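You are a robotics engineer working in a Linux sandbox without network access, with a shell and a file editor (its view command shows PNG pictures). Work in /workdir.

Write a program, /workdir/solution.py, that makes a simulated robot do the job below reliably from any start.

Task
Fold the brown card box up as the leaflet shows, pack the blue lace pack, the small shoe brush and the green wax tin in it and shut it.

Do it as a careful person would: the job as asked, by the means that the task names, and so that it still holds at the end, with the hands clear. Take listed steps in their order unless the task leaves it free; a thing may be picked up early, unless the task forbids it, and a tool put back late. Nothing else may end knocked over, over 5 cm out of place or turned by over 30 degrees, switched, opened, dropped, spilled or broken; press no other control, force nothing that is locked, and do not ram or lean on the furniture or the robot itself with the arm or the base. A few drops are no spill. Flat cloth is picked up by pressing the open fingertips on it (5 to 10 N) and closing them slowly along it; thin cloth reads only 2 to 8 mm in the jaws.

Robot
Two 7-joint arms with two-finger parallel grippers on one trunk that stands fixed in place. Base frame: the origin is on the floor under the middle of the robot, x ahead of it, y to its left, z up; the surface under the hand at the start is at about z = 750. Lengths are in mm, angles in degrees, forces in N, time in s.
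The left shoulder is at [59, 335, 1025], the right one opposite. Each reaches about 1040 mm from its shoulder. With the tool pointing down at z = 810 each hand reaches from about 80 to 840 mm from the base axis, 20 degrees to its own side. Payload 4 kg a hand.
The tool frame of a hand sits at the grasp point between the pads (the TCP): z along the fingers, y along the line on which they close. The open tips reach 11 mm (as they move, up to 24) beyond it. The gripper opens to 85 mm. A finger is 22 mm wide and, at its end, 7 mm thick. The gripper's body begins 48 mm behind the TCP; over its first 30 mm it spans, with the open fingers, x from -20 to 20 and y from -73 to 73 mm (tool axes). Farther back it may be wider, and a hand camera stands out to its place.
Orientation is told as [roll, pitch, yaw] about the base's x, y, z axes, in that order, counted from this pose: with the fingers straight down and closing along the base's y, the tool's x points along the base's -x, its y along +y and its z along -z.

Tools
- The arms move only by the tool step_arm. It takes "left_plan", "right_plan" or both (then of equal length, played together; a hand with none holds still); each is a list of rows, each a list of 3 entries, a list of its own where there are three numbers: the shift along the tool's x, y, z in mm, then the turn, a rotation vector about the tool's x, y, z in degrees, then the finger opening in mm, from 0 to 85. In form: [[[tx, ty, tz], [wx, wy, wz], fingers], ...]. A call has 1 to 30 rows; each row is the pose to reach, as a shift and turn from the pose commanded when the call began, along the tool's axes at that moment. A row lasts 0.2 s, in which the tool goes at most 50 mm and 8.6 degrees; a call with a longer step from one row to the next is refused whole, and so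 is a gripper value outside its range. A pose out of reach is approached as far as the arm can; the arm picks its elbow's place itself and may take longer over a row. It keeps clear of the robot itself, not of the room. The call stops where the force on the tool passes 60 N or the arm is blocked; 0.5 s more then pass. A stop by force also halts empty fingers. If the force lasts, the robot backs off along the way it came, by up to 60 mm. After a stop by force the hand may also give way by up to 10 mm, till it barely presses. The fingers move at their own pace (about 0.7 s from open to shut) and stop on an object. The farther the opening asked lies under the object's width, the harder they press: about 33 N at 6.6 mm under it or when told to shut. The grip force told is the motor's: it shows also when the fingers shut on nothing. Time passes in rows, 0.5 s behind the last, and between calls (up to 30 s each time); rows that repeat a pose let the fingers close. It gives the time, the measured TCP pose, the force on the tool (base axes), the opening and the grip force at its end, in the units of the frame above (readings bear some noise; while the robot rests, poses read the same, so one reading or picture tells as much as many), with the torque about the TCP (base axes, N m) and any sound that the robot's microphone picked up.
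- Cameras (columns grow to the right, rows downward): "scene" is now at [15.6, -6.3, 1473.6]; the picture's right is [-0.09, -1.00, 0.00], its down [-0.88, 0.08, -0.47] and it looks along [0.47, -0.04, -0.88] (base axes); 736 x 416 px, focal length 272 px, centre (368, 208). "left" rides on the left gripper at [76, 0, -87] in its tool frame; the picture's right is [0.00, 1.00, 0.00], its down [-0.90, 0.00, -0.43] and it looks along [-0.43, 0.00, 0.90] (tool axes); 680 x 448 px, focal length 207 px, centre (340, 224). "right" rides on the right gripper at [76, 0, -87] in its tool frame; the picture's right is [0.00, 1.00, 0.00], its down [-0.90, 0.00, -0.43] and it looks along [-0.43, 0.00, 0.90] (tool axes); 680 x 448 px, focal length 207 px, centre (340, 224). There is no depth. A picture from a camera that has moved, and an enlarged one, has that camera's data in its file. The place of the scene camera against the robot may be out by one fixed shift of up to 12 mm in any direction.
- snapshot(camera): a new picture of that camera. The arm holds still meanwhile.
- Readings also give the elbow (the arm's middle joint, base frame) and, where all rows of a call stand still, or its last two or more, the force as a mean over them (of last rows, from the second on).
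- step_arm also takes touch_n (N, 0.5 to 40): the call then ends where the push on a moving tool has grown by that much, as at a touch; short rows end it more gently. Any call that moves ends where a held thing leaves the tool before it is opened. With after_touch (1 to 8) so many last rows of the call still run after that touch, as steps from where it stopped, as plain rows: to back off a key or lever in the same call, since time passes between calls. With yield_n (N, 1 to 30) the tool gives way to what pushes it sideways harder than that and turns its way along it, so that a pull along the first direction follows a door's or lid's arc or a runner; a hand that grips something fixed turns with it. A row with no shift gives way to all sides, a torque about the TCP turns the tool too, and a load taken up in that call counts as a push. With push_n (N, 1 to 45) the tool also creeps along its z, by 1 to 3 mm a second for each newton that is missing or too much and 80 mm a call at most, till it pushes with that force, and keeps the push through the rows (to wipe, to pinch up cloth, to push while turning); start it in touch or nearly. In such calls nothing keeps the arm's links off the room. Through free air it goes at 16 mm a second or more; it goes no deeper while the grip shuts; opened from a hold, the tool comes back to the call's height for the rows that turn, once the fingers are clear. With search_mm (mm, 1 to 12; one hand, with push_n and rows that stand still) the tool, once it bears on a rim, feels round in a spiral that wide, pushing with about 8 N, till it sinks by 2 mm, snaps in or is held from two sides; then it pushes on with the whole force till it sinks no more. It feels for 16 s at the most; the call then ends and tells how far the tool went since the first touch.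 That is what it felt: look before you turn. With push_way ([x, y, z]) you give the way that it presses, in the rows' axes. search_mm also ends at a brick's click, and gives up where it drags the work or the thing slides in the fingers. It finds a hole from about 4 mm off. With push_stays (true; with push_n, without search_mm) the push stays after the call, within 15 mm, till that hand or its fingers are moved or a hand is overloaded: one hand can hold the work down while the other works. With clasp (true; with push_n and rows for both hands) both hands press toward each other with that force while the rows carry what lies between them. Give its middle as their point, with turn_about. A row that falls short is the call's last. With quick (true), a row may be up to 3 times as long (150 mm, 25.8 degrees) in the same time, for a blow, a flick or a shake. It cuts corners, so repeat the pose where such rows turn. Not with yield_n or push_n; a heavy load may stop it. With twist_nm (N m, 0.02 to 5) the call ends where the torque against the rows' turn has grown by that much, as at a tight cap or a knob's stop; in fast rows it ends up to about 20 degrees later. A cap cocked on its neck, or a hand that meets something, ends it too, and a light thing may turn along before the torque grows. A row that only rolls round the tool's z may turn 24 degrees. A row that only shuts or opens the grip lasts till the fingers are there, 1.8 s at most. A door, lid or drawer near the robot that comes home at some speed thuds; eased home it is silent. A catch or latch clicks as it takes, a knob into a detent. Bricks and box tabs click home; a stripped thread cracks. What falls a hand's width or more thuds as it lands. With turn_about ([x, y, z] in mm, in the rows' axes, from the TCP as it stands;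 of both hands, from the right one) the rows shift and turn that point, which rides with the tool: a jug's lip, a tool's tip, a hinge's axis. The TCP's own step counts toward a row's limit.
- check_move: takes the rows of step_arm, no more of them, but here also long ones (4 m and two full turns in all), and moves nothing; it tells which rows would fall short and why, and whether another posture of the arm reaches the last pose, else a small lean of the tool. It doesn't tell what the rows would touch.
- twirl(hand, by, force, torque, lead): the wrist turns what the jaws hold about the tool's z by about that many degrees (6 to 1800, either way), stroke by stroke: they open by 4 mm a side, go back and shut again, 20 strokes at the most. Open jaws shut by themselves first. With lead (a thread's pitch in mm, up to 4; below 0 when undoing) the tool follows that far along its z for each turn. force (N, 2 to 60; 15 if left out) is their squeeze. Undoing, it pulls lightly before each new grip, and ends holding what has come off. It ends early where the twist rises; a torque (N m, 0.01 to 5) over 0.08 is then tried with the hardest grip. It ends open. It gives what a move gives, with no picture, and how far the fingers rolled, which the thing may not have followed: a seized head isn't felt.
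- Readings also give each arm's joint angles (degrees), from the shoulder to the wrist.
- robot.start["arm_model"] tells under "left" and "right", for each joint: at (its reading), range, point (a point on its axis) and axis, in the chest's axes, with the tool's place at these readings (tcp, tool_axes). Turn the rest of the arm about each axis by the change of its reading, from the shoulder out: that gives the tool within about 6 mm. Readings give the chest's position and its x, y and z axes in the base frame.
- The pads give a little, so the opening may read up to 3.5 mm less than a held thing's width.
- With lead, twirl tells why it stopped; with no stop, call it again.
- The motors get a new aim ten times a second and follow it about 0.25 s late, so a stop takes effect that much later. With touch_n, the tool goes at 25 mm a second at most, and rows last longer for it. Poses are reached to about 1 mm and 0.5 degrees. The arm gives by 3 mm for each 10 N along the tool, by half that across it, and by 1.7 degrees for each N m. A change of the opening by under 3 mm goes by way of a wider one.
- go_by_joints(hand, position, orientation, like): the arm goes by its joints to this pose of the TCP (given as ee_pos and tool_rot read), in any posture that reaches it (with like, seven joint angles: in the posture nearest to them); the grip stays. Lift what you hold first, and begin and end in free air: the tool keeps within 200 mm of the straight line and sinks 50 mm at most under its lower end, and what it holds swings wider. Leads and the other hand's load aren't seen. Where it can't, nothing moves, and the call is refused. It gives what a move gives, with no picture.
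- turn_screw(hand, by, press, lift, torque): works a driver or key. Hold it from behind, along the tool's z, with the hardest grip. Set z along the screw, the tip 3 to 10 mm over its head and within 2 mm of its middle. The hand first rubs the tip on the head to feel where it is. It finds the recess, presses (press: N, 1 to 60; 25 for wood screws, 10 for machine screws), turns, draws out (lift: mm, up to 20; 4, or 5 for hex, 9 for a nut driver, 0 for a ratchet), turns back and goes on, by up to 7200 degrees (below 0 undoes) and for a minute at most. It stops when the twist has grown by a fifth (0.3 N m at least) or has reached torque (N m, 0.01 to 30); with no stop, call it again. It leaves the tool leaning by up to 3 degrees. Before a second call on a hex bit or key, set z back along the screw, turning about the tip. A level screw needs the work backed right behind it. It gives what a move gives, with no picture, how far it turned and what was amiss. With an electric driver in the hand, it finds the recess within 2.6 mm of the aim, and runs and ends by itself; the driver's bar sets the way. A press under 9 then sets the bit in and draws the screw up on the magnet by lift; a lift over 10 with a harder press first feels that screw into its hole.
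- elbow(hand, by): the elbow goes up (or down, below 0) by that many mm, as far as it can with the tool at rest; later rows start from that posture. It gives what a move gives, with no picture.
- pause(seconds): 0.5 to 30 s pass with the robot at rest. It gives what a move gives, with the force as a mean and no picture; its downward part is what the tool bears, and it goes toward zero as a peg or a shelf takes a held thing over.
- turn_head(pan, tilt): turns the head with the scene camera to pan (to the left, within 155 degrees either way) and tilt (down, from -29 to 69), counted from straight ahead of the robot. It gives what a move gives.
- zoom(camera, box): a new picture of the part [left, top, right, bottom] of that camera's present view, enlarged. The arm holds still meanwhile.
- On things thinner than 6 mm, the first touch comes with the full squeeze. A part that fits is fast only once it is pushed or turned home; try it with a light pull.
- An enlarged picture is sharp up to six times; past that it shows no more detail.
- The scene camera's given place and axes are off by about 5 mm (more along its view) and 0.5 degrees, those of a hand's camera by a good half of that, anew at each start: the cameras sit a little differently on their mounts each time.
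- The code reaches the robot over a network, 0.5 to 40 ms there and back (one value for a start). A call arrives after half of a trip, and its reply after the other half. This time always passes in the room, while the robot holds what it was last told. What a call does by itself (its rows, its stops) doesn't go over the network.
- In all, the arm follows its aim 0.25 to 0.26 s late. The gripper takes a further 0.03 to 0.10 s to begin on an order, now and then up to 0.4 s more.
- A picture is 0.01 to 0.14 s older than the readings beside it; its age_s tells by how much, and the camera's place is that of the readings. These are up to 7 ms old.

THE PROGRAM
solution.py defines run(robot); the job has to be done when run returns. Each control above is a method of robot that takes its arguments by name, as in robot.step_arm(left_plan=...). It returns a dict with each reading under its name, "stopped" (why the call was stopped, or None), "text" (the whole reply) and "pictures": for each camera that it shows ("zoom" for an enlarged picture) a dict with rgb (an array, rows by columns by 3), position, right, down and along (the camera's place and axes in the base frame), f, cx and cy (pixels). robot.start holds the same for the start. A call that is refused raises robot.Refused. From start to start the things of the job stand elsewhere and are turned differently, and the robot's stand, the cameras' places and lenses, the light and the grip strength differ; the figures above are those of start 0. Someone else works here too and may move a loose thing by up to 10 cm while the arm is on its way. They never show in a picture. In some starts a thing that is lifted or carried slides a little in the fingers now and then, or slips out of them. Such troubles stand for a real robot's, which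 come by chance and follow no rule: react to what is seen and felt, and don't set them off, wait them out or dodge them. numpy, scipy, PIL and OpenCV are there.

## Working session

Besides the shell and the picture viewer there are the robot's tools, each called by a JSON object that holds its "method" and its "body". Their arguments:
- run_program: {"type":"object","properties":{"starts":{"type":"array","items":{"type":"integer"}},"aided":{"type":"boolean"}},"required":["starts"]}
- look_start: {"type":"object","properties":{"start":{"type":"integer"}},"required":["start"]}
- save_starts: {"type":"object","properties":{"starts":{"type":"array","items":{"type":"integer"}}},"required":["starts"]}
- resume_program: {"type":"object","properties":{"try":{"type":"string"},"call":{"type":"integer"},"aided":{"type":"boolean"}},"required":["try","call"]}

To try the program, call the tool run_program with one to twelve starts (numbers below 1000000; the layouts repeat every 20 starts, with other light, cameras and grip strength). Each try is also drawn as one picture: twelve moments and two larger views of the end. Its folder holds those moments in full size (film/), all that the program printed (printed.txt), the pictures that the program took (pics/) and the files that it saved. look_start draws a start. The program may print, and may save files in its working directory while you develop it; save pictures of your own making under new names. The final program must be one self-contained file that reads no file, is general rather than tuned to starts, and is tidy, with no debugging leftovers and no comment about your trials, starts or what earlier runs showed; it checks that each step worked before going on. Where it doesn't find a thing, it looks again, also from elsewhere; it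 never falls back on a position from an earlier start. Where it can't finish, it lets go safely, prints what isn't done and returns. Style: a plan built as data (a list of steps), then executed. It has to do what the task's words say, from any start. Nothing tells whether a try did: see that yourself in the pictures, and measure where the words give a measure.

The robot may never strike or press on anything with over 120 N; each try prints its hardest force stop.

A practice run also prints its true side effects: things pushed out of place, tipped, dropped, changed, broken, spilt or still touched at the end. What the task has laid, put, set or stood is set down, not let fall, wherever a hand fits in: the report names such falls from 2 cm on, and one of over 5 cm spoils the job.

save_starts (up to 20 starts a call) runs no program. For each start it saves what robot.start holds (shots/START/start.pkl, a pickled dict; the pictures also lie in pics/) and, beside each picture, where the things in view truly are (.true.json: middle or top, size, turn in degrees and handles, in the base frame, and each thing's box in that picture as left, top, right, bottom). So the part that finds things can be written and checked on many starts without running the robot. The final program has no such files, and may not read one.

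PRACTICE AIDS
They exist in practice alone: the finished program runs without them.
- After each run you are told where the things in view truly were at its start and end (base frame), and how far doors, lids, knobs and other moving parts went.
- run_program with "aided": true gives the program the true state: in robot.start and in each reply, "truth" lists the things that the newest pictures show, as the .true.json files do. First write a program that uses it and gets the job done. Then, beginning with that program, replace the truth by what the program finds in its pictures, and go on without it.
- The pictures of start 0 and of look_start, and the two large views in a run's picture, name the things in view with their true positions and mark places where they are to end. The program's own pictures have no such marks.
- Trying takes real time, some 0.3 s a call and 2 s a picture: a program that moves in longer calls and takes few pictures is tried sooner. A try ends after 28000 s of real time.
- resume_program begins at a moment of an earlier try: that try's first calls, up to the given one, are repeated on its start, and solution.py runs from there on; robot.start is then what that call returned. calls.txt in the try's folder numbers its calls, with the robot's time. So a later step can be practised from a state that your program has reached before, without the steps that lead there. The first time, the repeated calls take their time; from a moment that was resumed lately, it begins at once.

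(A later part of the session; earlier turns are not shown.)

```bash
cd /workdir/dev; cat src/b_sight.py
```

```text
# ---------------------------------------------------------------------------------- pictures

CARD_TINT = (0.41, 0.14)
WHITE_TINT = (0.22, -0.16)


class View:
    """A picture whose colours are measured against the green of the table."""

    def __init__(self, picture, camera):
        self.camera = camera
        self.place = np.asarray(picture['position'], float)
        self.axes = np.column_stack([picture['right'], picture['down'], picture['along']])
        self.focal = picture['f']
        self.centre = vec(picture['cx'], picture['cy']) - 0.5
        rgb = cv2.GaussianBlur(np.asarray(picture['rgb'], np.float32), (0, 0), 0.6) + 1
        self.shape = rgb.shape[:2]
        red, green, blue = np.moveaxis(rgb, -1, 0)
        redness, yellowness = np.log(red / green), np.log(green / blue)
        greenish = (redness < -0.1) & (yellowness > 0.04) & (green > 25)
        if camera.green is None and greenish.mean() > 0.02:
            camera.green = np.median(redness[greenish]), np.median(yellowness[greenish])
        table_red, table_yellow = camera.green or (-0.22, 0.16)
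        self.red, self.yellow = redness - table_red, yellowness - table_yellow
        self.light = np.log(green)
        self.lit = green > 14
        self.table = self.lit & (np.hypot(self.red, self.yellow) < 0.14)
        self.card = self.lit & (np.hypot(self.red - CARD_TINT[0],
                                         self.yellow - CARD_TINT[1]) < 0.17)
        self.warmth = red - green * math.exp(table_red + CARD_TINT[0] / 2)

    def eye(self, mount=None):
        """The camera's true place and axes."""
        mount = self.camera.mount if mount is None else mount
        tilt = Rotation.from_rotvec(np.radians(mount[3:])).as_matrix()
        return self.place + self.axes @ mount[:3], self.axes @ tilt

    def project(self, points, mount=None):
        place, axes = self.eye(mount)
        local = (np.asarray(points, float) - place) @ axes
        return self.centre + self.focal * local[..., :2] / np.maximum(local[..., 2:], 1)

    def sample(self, layer, pixels, outside=0.0):
        return map_coordinates(layer.astype(np.float32, copy=False),
                               [pixels[..., 1], pixels[..., 0]], order=1, cval=outside)

    def mm_per_pixel(self, point):
        return np.linalg.norm(np.asarray(point) - self.place) / self.focal

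    def dark_lines(self, scale):
        """Where thin dark lines, as the card's cut edges are, run beside card."""
        disc = cv2.getStructuringElement(cv2.MORPH_ELLIPSE, (2 * round(3.5 / scale) + 1,) * 2)
        depth = cv2.morphologyEx(self.light, cv2.MORPH_BLACKHAT, disc)
        beside_card = cv2.dilate(self.card.astype(np.uint8), disc)
        return cv2.GaussianBlur(np.clip(2.5 * depth - 0.3, 0, 1) * beside_card, (0, 0), 1.2 / scale)

    def onto_plane(self, points, height):
        """Where points seem to lie on a level plane."""
        place = self.eye()[0]
        share = (TABLE + height - place[2]) / (points[..., 2:] - place[2])
        return (place + share * (points - place))[..., :2]

    def plan(self, layer, corner, size, cell, height, outside=0.0):
        """A layer seen from above on a level plane; rows go along y and columns along x."""
        x, y = np.meshgrid(corner[0] + cell * np.arange(size[0]),
                           corner[1] + cell * np.arange(size[1]))
        pixels = self.project(np.stack([x, y, np.full_like(x, TABLE + height, float)], -1))
        return self.sample(layer, pixels, outside)


class Camera:
    """What is learnt about one camera: the error of its mount and its colour cast."""

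    def __init__(self, slack):
        self.slack = np.repeat(slack, 3)
        self.mount = np.zeros(6)
        self.green = None


def silhouette(shape, solids, to_pixels):
    mask = np.zeros(shape, np.uint8)
    for faces in solids:
        corners = np.clip(to_pixels(np.vstack(faces)), -5000, 5000)
        hull = cv2.convexHull(np.round(corners * 16).astype(np.int32))
        cv2.fillConvexPoly(mask, hull, 1, cv2.LINE_8, 4)
    return mask


# ---------------------------------------------------------------------------------- the box

def search_box(view, angles, guess, reach, turns):
    """The place within reach of the guess where the box's shape best covers the card seen."""
    cell, half = 4.0, 430
    evidence = cv2.GaussianBlur(view.card.astype(np.float32) - view.table, (0, 0),
                                0.5 * cell / view.mm_per_pixel(guess.to_base((0, 0, 0))))
    centre = vec(guess.x, guess.y)
    cells = int(2 * half / cell)
    size = cells + int(2 * reach / cell)
    ground = view.plan(evidence, centre - half - reach, (size, size), cell, CARD)
    best = (-np.inf, guess)
    for yaw in guess.yaw + np.asarray(turns, float):
        shape = silhouette((cells, cells), slabs(guess._replace(yaw=yaw), angles),
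                           lambda p: (view.onto_plane(p, CARD) - centre + half) / cell)
        halo = cv2.dilate(shape, np.ones((9, 9), np.uint8))
        template = 2 * shape.astype(np.float32) - halo
        scores = cv2.matchTemplate(ground, template, cv2.TM_CCORR) / shape.sum()
        _, score, _, cell_at = cv2.minMaxLoc(scores)
        if score > best[0]:
            best = score, Place(*(centre - reach + cell * np.array(cell_at)), yaw)
    return best[1]


def rim_points(marks, place, angles):
    """Base-frame places of points that ride on panels, given as {panel: flat points}."""
    frames = fold_up(angles)
    return place.to_base(np.vstack([points @ frames[name][0].T + frames[name][1]
                                    for name, points in marks.items()]))


def outline_marks(view, place, angles):
    """Points on the rims of the faces in view that bound the box, with their outward normals."""
    shape = silhouette(view.shape, slabs(place, angles), view.project)
    eye = place.from_base(view.eye()[0])
    gap = 2 + CARD / view.mm_per_pixel(place.to_base((0, 0, 0)))
    marks, normals = {}, []
    for name, (axes, shift) in fold_up(angles).items():
        points, ways = RIMS[name]
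        middle = np.append(points.mean(0), 0)
        facing = unit(eye - axes @ middle - shift) @ axes[:, 2]
        rim = at_height(points, CARD * (facing > 0))
        pixels, ahead, inside = (view.project(place.to_base(flat @ axes.T + shift))
                                 for flat in (rim, rim + at_height(ways, 0), middle))
        normal = (ahead - pixels)[:, ::-1] * (1, -1)
        normal /= np.linalg.norm(normal, axis=1)[:, None] + 1e-9
        depth = ((pixels - inside) * normal).sum(1)
        normal *= np.sign(depth)[:, None]
        bare = np.all([view.sample(shape, pixels + d * normal, 1) < 0.5
                       for d in (gap, gap + 3)], 0) & (np.abs(depth) > 2.5)
        marks[name] = rim[bare]
        normals.append(normal[bare])
    return marks, np.vstack(normals)


def find_edges(view, pixels, normals, reach, gap):
    """How far out along each normal the card's face ends with the table behind; else nan."""
    behind = 2 * round(gap)
    steps = np.arange(-reach - 3, reach + behind / 2 + 2.01, 0.5)
    line = pixels[:, None] + steps[:, None] * normals[:, None]
    warmth = view.sample(view.warmth, line)
    card, table = (view.sample(layer, line) > 0.5 for layer in (view.card, view.table))
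    k = np.arange(6, len(steps) - behind - 3)
    level = 0.36 * np.maximum(warmth[:, k - 4], warmth[:, k - 6])
    before, after = warmth[:, k] - level, warmth[:, k + 1] - level
    edge = (before > 0) & (after <= 0) & card[:, k - 4] & table[:, k + behind + 3]
    spots = steps[k] + 0.5 * before / np.maximum(before - after, 1e-6)
    nearest = np.argmin(np.where(edge, np.abs(steps[k]), np.inf), axis=1)
    return np.where(edge.any(1), spots[np.arange(len(pixels)), nearest], np.nan)


Fit = namedtuple('Fit', 'place angles agreement')


def fit_box(views, place, angles, free=(), cameras=(), reaches=(14, 7, 3, 2)):
    """Draws the box's outline onto the edges seen.

    Besides the place, the angles of the free panels and the mounts of the given cameras are
    adjusted. The agreement is the share of the outline in open view that lies on an edge.
    """
    start = np.concatenate([place, [angles[name] for name in free], np.zeros(len(views)),
                            *[camera.mount for camera in cameras]])
    slack = np.concatenate([(30, 30, 10), np.full(len(free), 6.0), np.full(len(views), 0.3),
                            *[camera.slack for camera in cameras]])
    cuts = np.cumsum([3, len(free), len(views)])

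    def unpack(values):
        spot, folds, blooms, mounts = np.split(values, cuts)
        return (Place(*spot), {**angles, **dict(zip(free, folds))}, blooms,
                dict(zip(cameras, mounts.reshape(-1, 6))))

    def misfit(values, sightings):
        spot, folds, blooms, mounts = unpack(values)
        parts = [((view.project(rim_points(marks, spot, folds), mounts.get(view.camera)) - edges)
                  * normals).sum(1) + bloom
                 for view, bloom, (marks, normals, edges) in zip(views, blooms, sightings)]
        return np.concatenate(parts + [(values - start) / slack])

    values = start.copy()
    for reach in reaches:
        spot, folds, _, _ = unpack(values)
        sightings, agreeing, in_view = [], 0, 0
        for view in views:
            scale = view.mm_per_pixel(spot.to_base((0, 0, 0)))
            marks, normals = outline_marks(view, spot, folds)
            pixels = view.project(rim_points(marks, spot, folds))
            gap = 2 + CARD / scale
            offsets = find_edges(view, pixels, normals, max(2, round(reach / scale)), gap)
            hit = np.isfinite(offsets)
            open_view = np.all([view.sample(view.card | view.table, pixels + d * normals) > 0.5
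                                for d in (-3, gap + 1)], 0)
            agreeing += (np.abs(offsets[hit]) < max(1.5, 1.5 / scale)).sum()
            in_view += (open_view | hit).sum()
            keep = np.split(hit, np.cumsum([len(points) for points in marks.values()]))
            sightings.append(({name: marks[name][k] for name, k in zip(marks, keep)},
                              normals[hit], (pixels + offsets[:, None] * normals)[hit]))
        values = least_squares(misfit, values, args=(sightings,), loss='cauchy', max_nfev=8,
                               f_scale=max(0.7, reach / 4), x_scale=slack).x
        for camera, mount in unpack(values)[3].items():
            camera.mount = mount
    return Fit(*unpack(values)[:2], agreeing / max(in_view, 60 * len(views)))


def read_fold(view, place, angles, name, candidates):
    """The angle of a crease that best explains both the card and the dark cut edges seen."""
    scale = view.mm_per_pixel(place.to_base((0, 0, 0)))
    evidence = view.card.astype(np.float32) - view.table
    moving = [name]
    for child, panel in PANELS.items():
        if panel.parent in moving:
            moving.append(child)
    marks = {part: at_height(CUT_EDGES[part], CARD / 2) for part in moving}
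    cuts = view.dark_lines(scale)
    scores = []
    for angle in candidates:
        trial = {**angles, name: angle}
        shape = silhouette(view.shape, slabs(place, trial), view.project)
        on_cuts = view.sample(cuts, view.project(rim_points(marks, place, trial)))
        scores.append(evidence[shape > 0].sum() * scale ** 2 + 30 * on_cuts.sum())
    return float(candidates[int(np.argmax(scores))])


# ---------------------------------------------------------------------------------- the things

Item = namedtuple('Item', 'name length width height sure spot')
LACES = Item('blue lace pack', 80, 40, 19, 0.35, Place(-28, 22, 0))
BRUSH = Item('small shoe brush', 85, 28, 21, 0.7, Place(-27, -34, 0))
TIN = Item('green wax tin', 52, 52, 20, 0.2, Place(46, 0, 0))
ITEMS = (LACES, BRUSH, TIN)


def footprint(item, margin=0.0):
    """Points round an item that lies along x."""
    half = vec(item.length, item.width) / 2 + margin
    if item is TIN:
        return half * [cos_sin(angle) for angle in range(0, 360, 30)]
    return half * [(1, -1), (1, 0), (1, 1), (0, 1), (-1, 1), (-1, 0), (-1, -1), (0, -1)]


def plan_round(view, layers, low, high, cell, margin, height):
    """Plans of the layers that cover the area between two corners, and a margin of cells."""
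    blur = 0.4 * cell / view.mm_per_pixel((*np.add(low, high) / 2, TABLE))
    size = np.subtract(high, low) // cell + 2 * margin + 1
    return [view.plan(cv2.GaussianBlur(layer.astype(np.float32), (0, 0), blur),
                      np.subtract(low, margin * cell), size, cell, height) for layer in layers]


def mean_under(plan, mask):
    return cv2.matchTemplate(plan, (mask / mask.sum()).astype(np.float32), cv2.TM_CCORR)


def find_bar(view, item, layer, height, low, high):
    """Where the layer is strong over the item's rectangle and weak on each side of it."""
    cell, margin = 2.0, 30
    alike, bare = plan_round(view, (layer, view.table | view.card), low, high, cell, margin, height)
    y, x = cell * np.mgrid[-margin:margin + 1, -margin:margin + 1]

    def best_at(yaw):
        c, s = cos_sin(yaw)
        along, across = c * x + s * y, c * y - s * x
        past_end, past_side = np.abs(along) - item.length / 2, np.abs(across) - item.width / 2
        beyond, ends = np.maximum(past_end, past_side), past_end > past_side
        border = np.clip((6 - np.abs(beyond - 7)) / cell, 0, 1)
        around = np.array([mean_under(alike, border * side) for side in (
            ends & (along > 0), ends & (along < 0), ~ends & (across > 0), ~ends & (across < 0))])
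        inside = mean_under(alike, np.clip(0.5 - beyond / cell, 0, 1))
        scores = ((inside - (around.max(0) + around.mean(0)) / 2)
                  * np.minimum(2.5 * mean_under(bare, border), 1))
        _, score, _, cell_at = cv2.minMaxLoc(scores)
        return score, Place(*(low + cell * np.array(cell_at)), yaw)

    rough = max(map(best_at, range(-90, 90, 12)))[1]
    return max(map(best_at, rough.yaw + np.arange(-8, 8.1, 2)))


def find_ring(view, height, low, high):
    """Where the tin's pale ring, with green round it, is whole."""
    cell, margin, radius = 1.0, 27, 20.7
    green = view.lit & (view.red < 0.2) & (view.yellow > -0.2)
    light, green = plan_round(view, (view.light, green), low, high, cell, margin, height)
    lines = cv2.morphologyEx(light, cv2.MORPH_TOPHAT, np.ones((7, 7)))
    lines = np.clip(4 * lines - 0.2, 0, 1)
    y, x = cell * np.mgrid[-margin:margin + 1, -margin:margin + 1]
    off = np.hypot(x, y) - radius
    sector = np.degrees(np.arctan2(y, x)) // 45 % 8
    arcs = np.sort([mean_under(lines, np.clip(1.5 - np.abs(off), 0, 1) * (sector == k))
                    for k in range(8)], axis=0)
    rim = (off > 3) & (off < 5.5)
    scores = (arcs[1:5].mean(0) - mean_under(lines, rim)) * mean_under(green, rim)
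    _, score, _, cell_at = cv2.minMaxLoc(scores)
    return score, Place(*(low + cell * np.array(cell_at)), 0.0)


def find_item(view, item, ground, low, high):
    """How sure the item is seen between two corners, lying at that height, and its place."""
    top = ground + item.height
    if item is TIN:
        return find_ring(view, top, low, high)
    if item is LACES:
        blue = (view.yellow < -0.38) & (view.red < 0.05)
        return find_bar(view, item, blue, top - item.height / 2, low, high)
    usual = np.percentile(view.warmth[view.card], 90) if view.card.any() else 1.0
    wood = np.clip(view.warmth / usual, 0, 1.5) * (view.red > 0.25)
    return find_bar(view, item, wood, top - 4, low, high)


def leaflet_foot(view):
    """Points on the table where the white leaflet, or the wall behind, begins."""
    cell, corner = 4.0, vec(400, -360)
    white = view.lit & (np.hypot(view.red - WHITE_TINT[0], view.yellow - WHITE_TINT[1]) < 0.13)
    white &= view.light > np.median(view.light[view.table])
    ground = view.plan(white, corner, (125, 160), cell, 0) > 0.5
    solid = cv2.morphologyEx(ground.astype(np.uint8), cv2.MORPH_CLOSE, np.ones((3, 3)))
    solid = cv2.morphologyEx(solid, cv2.MORPH_OPEN, np.ones((5, 9)))
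    solid[:, -1] = 1
    return corner + cell * np.column_stack([solid.argmax(1), np.arange(len(solid))])
```

```bash
cd /workdir/dev; cat src/c_arms.py src/d_job.py
```

```text
# ---------------------------------------------------------------------------------- the arms

DOWN = np.diag([-1.0, 1.0, -1.0])
SHUT_TIP = vec(0, 0, 24.2)
ROOM = Place(0.0, 0.0, 0.0)


class Pose(namedtuple('Pose', 'point axes width')):
    """The place and axes of a hand's grasp point, and its opening."""

    @property
    def tip(self):
        return self.point + self.axes @ SHUT_TIP

    def opened(self, width):
        return self._replace(width=width)

    def shifted(self, a=0.0, b=0.0, z=0.0):
        return self._replace(point=self.point + (a, b, z))

    def backed(self, distance):
        return self._replace(point=self.point - distance * self.axes[:, 2])

    def swung(self, axis, angle, pivot):
        turn = turned(axis, angle)
        return Pose(pivot + turn @ (self.point - pivot), turn @ self.axes, self.width)

    def in_base(self, place):
        return Pose(place.to_base(self.point), place.axes @ self.axes, self.width)

    def in_frame(self, place):
        return Pose(place.from_base(self.point), place.axes.T @ self.axes, self.width)

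    def turn_to(self, other):
        return Rotation.from_matrix(self.axes.T @ other.axes).as_rotvec()

    def toward(self, other, share):
        axes = self.axes @ Rotation.from_rotvec(share * self.turn_to(other)).as_matrix()
        return pose(self.tip + share * (other.tip - self.tip), axes, other.width)


def pose(point, axes, width=0.0, at=SHUT_TIP):
    """The pose that puts a point of the hand, the shut fingertips by default, at that point."""
    return Pose(vec(*point) - axes @ vec(*at), axes, width)


def leaning(yaw=0, lean=0, toward=0):
    """Axes of a hand that is turned by yaw and whose body leans toward that bearing."""
    c, s = cos_sin(toward)
    return turned((-s, c, 0), lean) @ turned(UP, yaw) @ DOWN


def pointing(fingers, camera_side):
    z = unit(fingers)
    x = unit(camera_side - z * (camera_side @ z))
    return np.column_stack([x, np.cross(z, x), z])


def fingertip(width, x=0.0, y=0.0):
    """A point level with the fingers' ends, which draw back as they open."""
    return x, y, math.sqrt(57.5 ** 2 - (width / 2 - 5.5) ** 2) - 33


FINGER_END = np.array([(x, y, 0) for x in (-11, 11) for y in (-6.5, 6.5)]
                      + [(x, y, -8) for x in (-7, 7) for y in (-13, 13)], float)


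def bearing_on(point, normal, axes, gap=0.0):
    """The pose in which the shut fingers bear on the face through a point."""
    return pose(point + normal * (gap - (FINGER_END @ axes.T @ normal).min()), axes)


class Arms:
    """Moves the hands and keeps track of what they were told, hold and hear."""

    def __init__(self, robot):
        self.robot = robot
        self.reading = robot.start
        self.aim = {hand: self.measured(hand) for hand in HANDS}
        self.least_width = {}
        self.clicks = 0

    def call(self, name, **arguments):
        try:
            reply = getattr(self.robot, name)(**arguments)
        except self.robot.Refused as refusal:
            raise Trouble(f'{name} was refused: {refusal}') from refusal
        if 'left_ee_pos' in reply:
            self.reading = reply
        for sounds in re.findall(r'heard: (.*)', reply.get('text', '')):
            self.clicks += sounds.count('click')
        return reply

    def measured(self, hand):
        turn = Rotation.from_euler('xyz', self.reading[f'{hand}_tool_rot'], degrees=True)
        return Pose(vec(*self.reading[f'{hand}_ee_pos']), turn.as_matrix() @ DOWN,
                    float(np.clip(self.width(hand), 0, 85)))

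    def width(self, hand):
        return self.reading[f'{hand}_width']

    def force(self, hand):
        return vec(*self.reading[f'{hand}_wrist_force'])

    def pause(self, seconds):
        self.call('pause', seconds=seconds)

    def spread(self, ways, step, turn):
        """Rows that take the hands through their ways in step with each other."""
        rows, last = [], self.aim
        for k in range(max(map(len, ways.values()))):
            goal = {hand: way[min(k, len(way) - 1)] for hand, way in ways.items()}
            count = max(1, *(math.ceil(max(
                np.linalg.norm(goal[hand].point - last[hand].point) / step,
                np.degrees(np.linalg.norm(last[hand].turn_to(goal[hand]))) / turn) - 1e-6)
                for hand in goal))
            rows += [{hand: last[hand].toward(goal[hand], n / count) for hand in goal}
                     for n in range(1, count + 1)]
            last = goal
        return rows

    def play(self, rows, **options):
        plans = {}
        for hand in rows[0]:
            aim = self.aim[hand]
            plans[f'{hand}_plan'] = [
                [((row[hand].point - aim.point) @ aim.axes).tolist(),
                 np.degrees(aim.turn_to(row[hand])).tolist(), float(row[hand].width)]
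                for row in rows]
        stop = self.call('step_arm', **plans, **options)['stopped']
        if stop:
            widths = {hand: aim.width for hand, aim in {**self.aim, **rows[-1]}.items()}
            self.aim = {hand: self.measured(hand).opened(widths[hand]) for hand in HANDS}
        else:
            self.aim.update(rows[-1])
        return stop

    def go(self, place, left=None, right=None, step=35, turn=8, rest=0, touch=None):
        """Leads the hands through poses given in a place's frame; tells if a touch ended it."""
        ways = {hand: [p.in_base(place) for p in (way if isinstance(way, list) else [way])]
                for hand, way in zip(HANDS, (left, right)) if way is not None}
        rows = self.spread(ways, step, turn)
        rows += rows[-1:] * rest
        while rows:
            told = dict(self.aim)
            stop = self.play(rows[:30], **({'touch_n': touch} if touch else {}))
            self.check_grips(stop or '')
            if not stop:
                rows = rows[30:]
            elif 'left the tool' in stop:
                done = int(re.search(r'row (\d+)', stop).group(1))
                rows = [{**told, **row} for row in rows[min(max(done - 1, 1), len(rows) - 1):]]
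            elif touch and 'changed' in stop:
                return True
            else:
                raise Trouble(stop)
        for hand in ways:
            short = np.linalg.norm(self.measured(hand).point - self.aim[hand].point)
            if short > 14 and np.linalg.norm(self.force(hand)) < 10:
                raise Trouble(f'the {hand} hand fell {short:.0f} mm short')
        return False

    def check_grips(self, stop):
        for hand, least in self.least_width.items():
            if self.width(hand) < least or ('left the tool' in stop and f'{hand} hand' in stop):
                raise Trouble(f'the {hand} hand lost its hold')

    def settle(self, hand):
        """In free air, takes the hand's measured pose as the one that later moves start from."""
        if np.linalg.norm(self.force(hand)) < 3:
            self.aim[hand] = self.measured(hand).opened(self.aim[hand].width)

    def swing(self, hand, goal, joints):
        """Goes by the joints to a base-frame pose, in the posture nearest to these angles."""
        orientation = Rotation.from_matrix(goal.axes @ DOWN).as_euler('xyz', degrees=True)
        stop = self.call('go_by_joints', hand=hand, position=goal.point.tolist(),
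                         orientation=orientation.tolist(), like=list(joints))['stopped']
        self.aim[hand] = (self.measured(hand) if stop else goal).opened(self.aim[hand].width)
        if stop:
            raise Trouble(stop)


class Eyes:
    """Takes pictures."""

    def __init__(self, arms):
        self.arms = arms
        self.cameras = {'scene': Camera((9, 0.5)), 'left': Camera((2.5, 0.3)),
                        'right': Camera((2.5, 0.3))}
        self.overview = None

    def snapshot(self, name):
        return View(self.arms.call('snapshot', camera=name)['pictures'][name], self.cameras[name])

    def face_table(self):
        self.arms.call('turn_head', pan=0, tilt=62)
        self.overview = self.snapshot('scene')

    def zoom(self, points, margin):
        """An enlarged scene picture of these points and a margin round them."""
        pixels = self.overview.project(points)
        full = vec(*self.overview.shape[::-1])
        low, high = pixels.min(0), pixels.max(0)
        room = 2 * margin / self.overview.mm_per_pixel(np.mean(points, axis=0))
        size = full * min(1, ((high - low + room) / full).max())
        corner = np.clip((low + high - size) / 2, 0, full - size)
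        box = [int(round(edge)) for edge in (*corner, *(corner + size))]
        picture = self.arms.call('zoom', camera='scene', box=box)['pictures']['zoom']
        return View(picture, self.cameras['scene'])

    def zoom_on_box(self, place, folds, margin=25):
        return self.zoom(np.vstack([np.vstack(faces) for faces in slabs(place, folds)]), margin)


# ---------------------------------------------------------------------------------- the job

Stance = namedtuple('Stance', 'hand waiting joints')
LEFT_FOR_SIDES = Stance('left', pose((0, 240, 170), leaning(20, 15, 90)),
                        (0, 25, -15, 95, 0, 60, 140))
LEFT_FOR_WALLS = Stance('left', pose((0, 240, 170), leaning(180, 15, 90)),
                        (20, 30, 0, 100, 0, 45, -20))
LEFT_FOR_LID = Stance('left', pose((0, 150, 170), leaning(180, 30, 90)),
                      (10, 24, 0, 114, -60, 48, 30))
RIGHT_FOR_SIDES = Stance('right', pose((0, -220, 260), leaning(-90, 15, 270)),
                         (-50, 20, -45, 95, 0, 72, 100))
RIGHT_FOR_LID = Stance('right', pose((0, -290, 245), leaning(180, 40, 270)),
                       (-45, 40, -40, 95, 30, 60, -20))
TABLE_AREA = vec(160, -60), vec(760, 470)
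FLOOR_AREA = vec(*[(a, b, 0) for a in (-65, 65) for b in (-60, 60)])


class Job:
    """The robot, and what is known of the box and of the things round it."""

    def __init__(self, robot):
        self.arms = Arms(robot)
        self.eyes = Eyes(self.arms)
        self.box = None
        self.folds = dict(FLAT)
        self.loose = {}
        self.leaflet = None
        self.stances = {}
        self.holds = {}

    # ------------------------------------------------------------------------------ moving

    def go(self, **ways):
        """Moves the hands through poses given in the box's frame."""
        return self.arms.go(self.box, **ways)

    def aimed(self, hand):
        return self.arms.aim[hand].in_frame(self.box)

    def hover(self, hand, way):
        """Moves a hand through free air and lets it come to rest."""
        self.go(**{hand: way}, step=45, rest=1)
        self.arms.settle(hand)

    def park(self, *hands):
        for hand in hands:
            self.release(hand)
        ways = {hand: self.stances[hand].waiting for hand in hands}
        if any(np.linalg.norm(way.point - self.aimed(hand).point) > 20
               for hand, way in ways.items()):
            self.go(**ways, step=45)

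    def take_stance(self, stance):
        """Brings an arm into the posture from which it works in the steps that follow."""
        if self.stances[stance.hand] is not stance:
            self.park(stance.hand)
            self.arms.swing(stance.hand, stance.waiting.in_base(self.box), stance.joints)
            self.stances[stance.hand] = stance

    def hold(self, hand, name, way_out, least_width=None):
        """Notes that a hand holds the box, and how it gets away from there."""
        self.holds[hand] = name, way_out
        if least_width is not None:
            self.arms.least_width[hand] = least_width

    def holding(self, hand):
        return self.holds.get(hand, (None,))[0]

    def release(self, hand):
        self.arms.least_width.pop(hand, None)
        if hand in self.holds:
            self.holds.pop(hand)[1](self)

    def let_go(self):
        """From anywhere: opens a little, draws the hands back along their fingers and parks them."""
        self.arms.least_width.clear()
        self.holds.clear()
        for hand in self.stances:
            now = self.arms.measured(hand).in_frame(ROOM)
            if now.tip[2] < 165:
                loose = now.opened(min(85, now.width + 10))
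                self.arms.go(ROOM, **{hand: [loose, loose, loose.backed(15)]}, step=8)
                self.arms.go(ROOM, **{hand: [loose.backed(70), loose.backed(70).shifted(z=50)]})
        if self.box:
            self.park(*self.stances)

    # ------------------------------------------------------------------------------ looking

    def look(self, **ranges):
        """Finds the box again, and reads the creases for which a range of angles is given."""
        ranges = {name.replace('_', ' '): np.arange(low, high + 1, 2.0)
                  for name, (low, high) in ranges.items()}
        free = [name for name in ('back wall', 'lid') if self.folds['back wall'] > 10]
        guess = self.box
        for margin in (25, 140, 25):
            view = self.eyes.zoom_on_box(guess, self.folds, margin)
            if margin > 25:
                guess = search_box(view, self.folds, guess, 140, range(-45, 46, 3))
                continue
            folds = self.folds
            for _ in range(2):
                for name, candidates in ranges.items():
                    folds = {**folds, name: read_fold(view, guess, folds, name, candidates)}
                guess, folds, agreement = fit_box([view], guess, folds, free)
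            if agreement > 0.6:
                self.box, self.folds = guess, folds
                return
            guess = self.box
        raise Trouble('the box is not to be seen')

    def expect(self, least, *names):
        """Looks at these creases, and complains of any that stands at less than the angle."""
        self.look(**{name.replace(' ', '_'): (-30, 120) for name in names})
        for name in names:
            if self.folds[name] < least:
                raise Trouble(f'the {name} stands at only {self.folds[name]:.0f} degrees')

    def see_loose_things(self):
        """Notes where the things that are still on the table lie."""
        view = self.eyes.zoom(at_height(np.array(TABLE_AREA), TABLE), 30)
        sightings = {item: find_item(view, item, 0, *TABLE_AREA) for item in ITEMS}
        self.loose = {item: place for item, (score, place) in sightings.items()
                      if score > item.sure and not in_box(self.box, place)}

    def see_packed(self, *items):
        """The places, in the box's frame, of those of these things that are seen in the box."""
        floor = self.box.to_base(FLOOR_AREA)
        view = self.eyes.zoom(floor, 60)
        sightings = {item: find_item(view, item, CARD, floor.min(0)[:2], floor.max(0)[:2])
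                     for item in items}
        return {item: self.box.sees(place) for item, (score, place) in sightings.items()
                if score > 0.3 and in_box(self.box, place)}

    # ------------------------------------------------------------------------------ room to work

    def loose_points(self, but=None):
        return [point for item, place in self.loose.items() if item is not but
                for point in place.to_base(at_height(footprint(item), 0))]

    def leaflet_at(self, low, high):
        """How far ahead the leaflet begins between these two y."""
        x, y = self.leaflet.T
        return x[(y > low) & (y < high)].min(initial=900)

    def work_place(self, ahead, beside, y_range=(-195, -120), x_most=430, yaw=0):
        """A place for the box that leaves this much room to the leaflet and the loose things."""
        nearest = min((point[1] for point in self.loose_points()), default=np.inf)
        y = float(np.clip(nearest - beside, *y_range))
        return Place(min(x_most, self.leaflet_at(y - 250, y + 130) - ahead), y, yaw)

    def clearest_path(self, goal):
        """Places through which the box gets to the goal with most room round it."""
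        obstacles = np.vstack([at_height(self.leaflet[::3], TABLE), *self.loose_points()])
        corners = np.vstack([faces[0] for faces in slabs(ROOM, self.folds)])
        outline = cv2.convexHull(corners[:, :2].astype(np.float32))

        def room(path):
            places = [start.toward(end, share) for start, end in zip([self.box] + path, path)
                      for share in np.linspace(0.2, 1, 5)]
            return min(25, *(-cv2.pointPolygonTest(outline, (float(a), float(b)), True)
                             for place in places for a, b, _ in place.from_base(obstacles)))

        middle = self.box.toward(goal, 0.5)
        return max([[goal], [self.box._replace(yaw=goal.yaw), goal],
                    [goal._replace(yaw=self.box.yaw), goal],
                    [middle._replace(x=middle.x - 50, y=middle.y - 30), goal]], key=room)


def in_box(box, place):
    return bool(np.all(np.abs(box.sees(place)[:2]) < (80, 70)))
```

```bash
cd /workdir/dev; sed -n 1,400p src/e_steps.py
```

```text
# ---------------------------------------------------------------------------------- holds

SLOT_AXES = leaning(-90, 35, 270)
SLOT_LINE = 71.0


def at_slots(b, z, width):
    """The right hand with the lower corners of its pads over the two slots."""
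    return pose((0, b, z), SLOT_AXES, width, fingertip(max(width, 58), x=-11))


def grip_slots(job):
    """The right hand pinches the strip of floor between the slots, so that it can lift the blank."""
    def way_out(job):
        loose = job.aimed('right').opened(66)
        job.go(right=[loose, loose.backed(1), loose.backed(1), loose.backed(6).shifted(z=8)], step=4)
        job.go(right=loose.backed(20).shifted(z=40))

    for nudge in (0, 1.5, -1.5):
        for _ in range(3):
            job.hover('right', at_slots(SLOT_LINE, 60, 72))
            fit = fit_box([job.eyes.snapshot('right')], job.box, job.folds)
            if fit.agreement > 0.6 and fit.place.distance(job.box) < 8:
                job.box = fit.place
                break
            job.park('right')
            job.look()
        b = SLOT_LINE + nudge
        job.hover('right', at_slots(b, 8, 72))
        job.go(right=at_slots(b, -4, 72), step=2, touch=3)
        job.go(right=[at_slots(b, 0, width) for width in (68, 63, 58, 50)], rest=3)
        if 56 < job.arms.width('right') < 61:
            job.go(right=at_slots(b, 0.8, 50))
            job.hold('right', 'slots', way_out, least_width=54)
            return
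        way_out(job)
    raise Trouble('the fingers do not catch in the slots')


def at_side(angle, width, out=0.0):
    """The right hand across the far side, near its crease."""
    c, s = cos_sin(angle)
    rising = vec(c, 0, s)
    body = math.cos(math.radians(25)) * rising - math.sin(math.radians(25)) * Y
    return pose(vec(86.5, -35, 1.5) + 15 * rising + out * body, pointing(-body, Y), width)


def grip_side(job):
    def way_out(job):
        held = job.aimed('right')
        job.go(right=[held.opened(10), held.opened(20), held.opened(20).backed(80)])

    job.take_stance(RIGHT_FOR_SIDES)
    job.hover('right', [at_side(82, 34, out=90), at_side(82, 34, out=55)])
    job.go(right=at_side(82, 34), step=20, rest=1)
    job.go(right=[at_side(82, width) for width in (24, 14, 0)], rest=2)
    job.hold('right', 'side', way_out, least_width=1.5)
    if not 1.5 < job.arms.width('right') < 6:
        raise Trouble('the far side is not between the fingers')


def at_wall(width, z=12.0):
    """The left hand across the finished front wall."""
    return pose((-6, 73.3, z), leaning(180), width)


def grip_wall(job):
    def way_out(job):
        loose = job.aimed('left').opened(28)
        job.go(left=[loose, loose, loose.backed(75)], step=25)

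    job.take_stance(LEFT_FOR_WALLS)
    job.hover('left', at_wall(30, z=67))
    job.go(left=[at_wall(30), at_wall(18), at_wall(0)], step=20, rest=2)
    job.hold('left', 'wall', way_out, least_width=6)
    if not 6 < job.arms.width('left') < 14:
        raise Trouble('the front wall is not between the fingers')


def press_floor(job, hand):
    """A hand holds the box down on its floor with shut fingers."""
    b, axes = (-35, SLOT_AXES) if hand == 'right' else (50, leaning(0, 15, 90))

    def over(gap):
        return bearing_on(vec(0, b, CARD), UP, axes, gap)

    job.release(hand)
    job.hover(hand, [over(90), over(14), over(4)])
    job.go(**{hand: over(-10 if hand == 'right' else -12)}, step=4)
    job.hold(hand, 'floor', lambda job: job.go(**{hand: [over(2), over(95)]}))
    if job.arms.force(hand)[2] < 8:
        raise Trouble('the fingers do not bear on the floor')


GRIPS = {'slots': ('right', grip_slots, 6), 'side': ('right', grip_side, 0),
         'wall': ('left', grip_wall, 0)}


def bring_box(job, goal, grip, near_enough=6):
    """Takes hold of the box in the given way, unless it is held so, and brings it to the goal."""
    hand, take, lift = GRIPS[grip]
    if job.holding(hand) != grip:
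        job.release(hand)
        take(job)
    if job.box.distance(goal) < near_enough and abs(job.box.turn_to(goal)) < near_enough / 3:
        return
    held = at_wall(0) if grip == 'wall' else job.aimed(hand)
    way = [held.shifted(z=lift).in_base(place).in_frame(goal)
           for place in [job.box] + job.clearest_path(goal)]
    job.arms.go(goal, **{hand: way + [held]}, step=18, turn=3.5)
    job.box = goal
    job.look()
    if job.box.distance(goal) > 12 or abs(job.box.turn_to(goal)) > 5:
        raise Trouble('the box did not follow the hand')


def keep_in_place(job, goal, grip):
    """Looks at the box, and brings it back if it has got far from where there is room to work."""
    job.park(*HANDS)
    job.look()
    if job.box.distance(goal) > 25 or abs(job.box.turn_to(goal)) > 9:
        bring_box(job, goal, grip)
        job.park(*HANDS)
        job.look()


# ---------------------------------------------------------------------------------- surveying

def survey(job):
    """Finds the blank, the leaflet and the loose things."""
    job.arms.swing('right', pose((420, -380, 190), leaning(-90, 10, 270)).in_base(ROOM),
                   RIGHT_FOR_SIDES.joints)
    job.stances['right'] = RIGHT_FOR_SIDES
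    job.arms.swing('left', lookout(20).in_base(ROOM), (0, 20, -15, 95, 5, 68, 150))
    job.stances['left'] = LEFT_FOR_SIDES
    job.eyes.face_table()
    job.leaflet = leaflet_foot(job.eyes.overview)
    job.box = find_blank(job)
    job.see_loose_things()


def lookout(yaw):
    """Where the left hand hides nothing from the scene camera."""
    return pose((400, 350, 250), leaning(yaw))


def find_blank(job):
    middle = Place(420, -70, 0)
    for post in (None, (380, -120, 260), (420, 40, 260)):
        if post:
            job.arms.go(ROOM, right=pose(post, leaning(0), 85))
        view = job.eyes.snapshot('right') if post else job.eyes.overview
        guess = search_box(view, FLAT, middle, 240, range(-90, 91, 4))
        fit = fit_box([view], guess, FLAT, reaches=(25, 14, 7, 3))
        if fit.agreement > 0.5:
            return fit.place
    raise Trouble('the blank is not to be seen')


def calibrate(job):
    """Learns how the cameras sit, from pictures of the blank with the hand turned both ways."""
    eyes = job.eyes
    for camera in eyes.cameras.values():
        camera.mount = np.zeros(6)
    job.park('right')
    job.look()
    views = [eyes.zoom_on_box(job.box, FLAT)]
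    x, y = min(job.box.x, 470), job.box.y - 70
    for way in ([(30, 0)], [(0, -90), (-30, -180)]):
        job.arms.go(ROOM, right=[pose((x + ahead, y, 190), leaning(yaw), 85) for ahead, yaw in way],
                    step=45, rest=1)
        views.append(eyes.snapshot('right'))
    job.hover('right', at_slots(SLOT_LINE, 60, 72))
    views.append(eyes.snapshot('right'))
    before, after = (fit_box([view], job.box, FLAT)
                     for view in (views[0], eyes.zoom_on_box(job.box, FLAT)))
    if after.agreement < 0.5 or after.place.distance(before.place) > 3:
        raise Trouble('the blank has moved')
    fit = fit_box(views, job.box, FLAT, cameras=[eyes.cameras['scene'], eyes.cameras['right']],
                  reaches=(25, 14, 7, 3, 2))
    if fit.agreement < 0.7:
        raise Trouble('the cameras do not agree')
    job.box = fit.place
    job.leaflet = leaflet_foot(eyes.overview)


# ---------------------------------------------------------------------------------- sides and ears

def sides_place(job, s=NEAR):
    return job.work_place(ahead=215 if s == FAR else 168, beside=250)


def ramp(s, lean, skew):
    """Axes of the left hand with its fingers' narrow face as a ramp under a side, and its foot."""
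    (c, sine), (ck, sk) = cos_sin(lean), cos_sin(skew)
    face = vec(-s * c, 0, sine)
    return pointing(-vec(s * sine * ck, sk, c * ck), s * face), (11 * s, 0, SHUT_TIP[2])


def raise_side(job, s):
    """The right hand tips the blank so that the left gets under a side's rim and raises it."""
    job.park('left')
    bring_box(job, sides_place(job, s), 'slots')
    held = job.aimed('right')
    lean = 27
    axes, foot = ramp(s, lean, 32 if s == FAR else 8)
    pivot = vec(-s * (88 if job.folds[SIDE[-s]] > 20 else 134.5), 0, 0)
    full_tip = math.degrees(math.asin(33 / (145 + abs(pivot[0]))))

    def under(angle, tip=0.0, out=0.0):
        (c, sine), (cr, sr) = cos_sin(angle), cos_sin(max(angle, 90 - lean))
        point = vec(s * (86.5 + 1.5 * sine + 48 * c - 18 * cr + out), 52,
                    1.5 - 1.5 * c + 48 * sine - 18 * sr)
        return pose(pivot + turned(Y, -s * tip) @ (point - pivot), axes, 0, foot)

    job.go(left=under(0, full_tip, out=20).shifted(b=60, z=90),
           right=held.swung(Y, -s * full_tip, pivot))
    job.hover('left', under(0, full_tip, out=16).shifted(z=30))
    job.go(left=[under(0, full_tip, out=14), under(0, full_tip, out=2)], step=20, rest=1)
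    angles = (4, 8, 12, 16, 20, 25, 30, 35, 40, 45, 52, 60, 68, 76, 84, 92, 100)
    tips = np.interp(angles, (0, 38), (full_tip, 0))
    job.go(left=[under(angle, tip, out=-3) for angle, tip in zip(angles, tips)],
           right=[held.swung(Y, -s * tip, pivot).shifted(z=-6 * min(1, angle / 45))
                  for angle, tip in zip(angles, tips)], rest=4)
    job.go(left=[under(80), under(60), under(45), under(45, out=18),
                 under(45, out=28).shifted(b=40, z=90)], step=25)
    job.go(left=LEFT_FOR_SIDES.waiting, right=held, step=45)


def side_raised(job, s):
    job.expect(32, SIDE[s])


def over_bend(job, s):
    """The left hand lays a side far over the floor and holds it there, so that it takes a set."""
    axes, _ = ramp(s, 20, 30) if s == FAR else ramp(s, 18, 12)

    def on(angle, gap=0.0):
        c, sine = cos_sin(angle)
        radius = np.interp(angle, (90, 135), (22, 34))
        point = vec(s * (86.5 + radius * c), 38 if s == FAR else 30, 1.5 + radius * sine)
        return bearing_on(point, vec(s * sine, 0, -c), axes, gap + CARD / 2)

    job.hover('left', [on(90, 44).shifted(b=40, z=90), on(90, 40).shifted(z=25)])
    job.go(left=on(90, 38))
    job.go(left=[on(angle) for angle in (90, *np.linspace(100, 165, 9))], step=12)
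    job.arms.pause(6)
    job.go(left=[*map(on, (140, 120, 105, 90)), on(90, 14), on(90, 20).shifted(z=80)], step=20)
    job.go(left=pose((0, 130, 110), leaning()))


def stand_sides(job):
    keep_in_place(job, sides_place(job), 'slots')
    press_floor(job, 'right')
    for s in (FAR, NEAR):
        if job.folds[SIDE[s]] < 77:
            over_bend(job, s)


def sides_stand(job):
    job.park(*HANDS)
    job.expect(77, *SIDE.values())


def fold_ear(job, hand, s, end):
    """A hand sweeps an ear in, well past square, since it springs back by half."""
    c, sine = cos_sin(88)
    rising, inward, onward = vec(s * c, 0, sine), vec(-s * sine, 0, c), end * Y
    axes = leaning(0 if end == FRONT else -5, 8, 40 * end)

    def on(angle, gap=0.0):
        c, sine = cos_sin(angle)
        point = (vec(s * 86.5, 74 * end, 1.5) + 21 * rising
                 + (43 if end == FRONT else 38) * (c * onward + sine * inward))
        return bearing_on(point, sine * onward - c * inward, axes, gap + CARD / 2)

    job.hover(hand, on(-30, 14).shifted(z=70))
    job.go(**{hand: [on(-30, 12), *map(on, np.linspace(-30, 160, 15))]})
    job.arms.pause(2)
    job.go(**{hand: [*map(on, np.linspace(140, 62, 5)), on(62, 4).shifted(z=75),
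                     pose((0, 130 * end, 105), axes)]})


def fold_ears(job, end):
    worker, holder = ('left', 'right') if end == FRONT else ('right', 'left')
    keep_in_place(job, sides_place(job), 'side')
    press_floor(job, holder)
    job.go(**{worker: pose((0, 140 * end, 130), leaning(0 if end == FRONT else -30))}, step=45)
    for s in (NEAR, FAR):
        if job.folds[EAR[s, end]] < 70:
            fold_ear(job, worker, s, end)


def ears_in(job, end):
    job.park(*HANDS)
    job.expect(70, EAR[NEAR, end], EAR[FAR, end])


# ---------------------------------------------------------------------------------- the walls

def under_end(end, length, angle, a=0.0, out=0.0):
    """Shut fingers, leaning outward, under the rim of a strip that turns about a wall's crease."""
    (c, s), (cr, sr) = cos_sin(angle), cos_sin(max(angle, 50))
    point = (a, end * (76.5 + 1.5 * s + length * c - 16 * cr + out),
             1.5 - 1.5 * c + length * s - 16 * sr)
    return pose(point, leaning(180, 40, 90 * end), 0, (0, 6.5 * end, SHUT_TIP[2]))


def rolling(angle, a, width=None):
    """One finger behind the upright front wall, the other on the inner wall as it comes over."""
    lean = np.interp(angle, (0, 60, 110, 150), (35, 27, 20, 0))
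    (c, s), (ct, st) = cos_sin(angle), cos_sin(min(97, 0.85 * angle))
    radius = np.interp(angle, (60, 120), (33, 42))
    b, z = vec(76.5, 49.3) + 7 * vec(-st, ct) + radius * vec(-s, c) + 1.5 * vec(c, s)
    thickness = 6.5 * np.clip((80 + lean - angle) / 20, 0, 1)
    if width is None:
        width = min(52, (80 - b) / cos_sin(lean)[0] - thickness)
    return pose((a, b, z), leaning(180, lean, 90), width,
                fingertip(width, y=width / 2 + thickness))


def pinching(gap, width, lean=0.0, z=8.0):
    """The outer finger on the front wall's foot and the inner one a gap away."""
    return pose((0, 78, z), leaning(180, lean, 90), width, fingertip(gap, y=-gap / 2))


def raise_front(job):
    """The right hand lifts the box by its far side, and the left raises the front strip."""
    def lifted(angle):
        return 23 * max(0, 1 - angle / 20)

    def holding(angle):
        share = lifted(angle) / 23
        return (at_side(89 - 5 * share, 0).swung(X, 4.2 * share, vec(0, -306, 0))
                .shifted(z=6 * share - 4))

    def room(a):
        beside = [abs(point[0] - a) for point in map(job.box.from_base, job.loose_points())
                  if point[1] < 250]
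        return min([35] + beside)

    a = max((50, 20, -10, -40), key=room)
    job.hover('left', under_end(FRONT, 105, 0, a, out=40).shifted(z=110))
    job.go(left=[under_end(FRONT, 105, 0, a, out=25).shifted(z=60),
                 under_end(FRONT, 105, 0, a, out=18).shifted(z=23)], right=holding(0), step=15)
    angles = (0, 4, 8, 12, 16, 20, 25, 30, 38, 46, 54, 62, 70, 78)
    job.go(left=[under_end(FRONT, 105, angle, a).shifted(z=lifted(angle)) for angle in angles],
           right=[holding(angle) for angle in angles])


def lock_front(job):
    """Rolls the inner wall over the ears and pinches it until both tabs click into their slots."""
    arms = job.arms
    job.go(left=[rolling(0, 30, width=20)] + [rolling(angle, 20) for angle in (10, 20, 30)])
    job.go(left=[rolling(angle, 10) for angle in range(40, 91, 10)])
    arms.clicks = 0
    job.go(left=[rolling(angle, 0) for angle in (100, 110, 120, 130, 140, 146, 152)])
    for gap in (26, 22, 18, 14, 10):
        job.go(left=pinching(max(gap, arms.width('left') - 5), gap - 5), rest=1)
    for lean in (4, 8, 12, 0) * 3:
        if arms.clicks >= 2:
            break
        job.go(left=pinching(arms.width('left'), 0, lean), rest=1)
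    job.go(left=pinching(10, 26), rest=2)
    job.go(left=pinching(10, 26, z=75), step=20)
    job.folds.update({'front wall': 90, 'wall top': 82, 'inner wall': 98})


def build_front(job):
    job.take_stance(LEFT_FOR_WALLS)
    job.park(*HANDS)
    job.look()
    bring_box(job, sides_place(job), 'side', near_enough=25)
    raise_front(job)
    lock_front(job)


def front_locked(job):
    if job.arms.clicks < 2:
        raise Trouble('the tabs did not click')
    job.folds.update(dict.fromkeys(SIDE.values(), 90))
    job.park(*HANDS)
    job.look()


def lid_place(job, s=FAR):
    """Room for the work on the lid; the near wing is reached better with the box farther off."""
    if s == NEAR:
        return job.work_place(105, 135, (-130, -70), x_most=480, yaw=4)
    return job.work_place(157, 135, (-130, -70))


def raise_back(job):
    """The left hand tips the box by its front wall, and the right raises the back wall and lid."""
    def holding(angle):
        share = max(0, 1 - angle / 12)
        return at_wall(0).swung(X, -5.5 * share, vec(0, 78, 0)).shifted(z=5 * share - 4)
```

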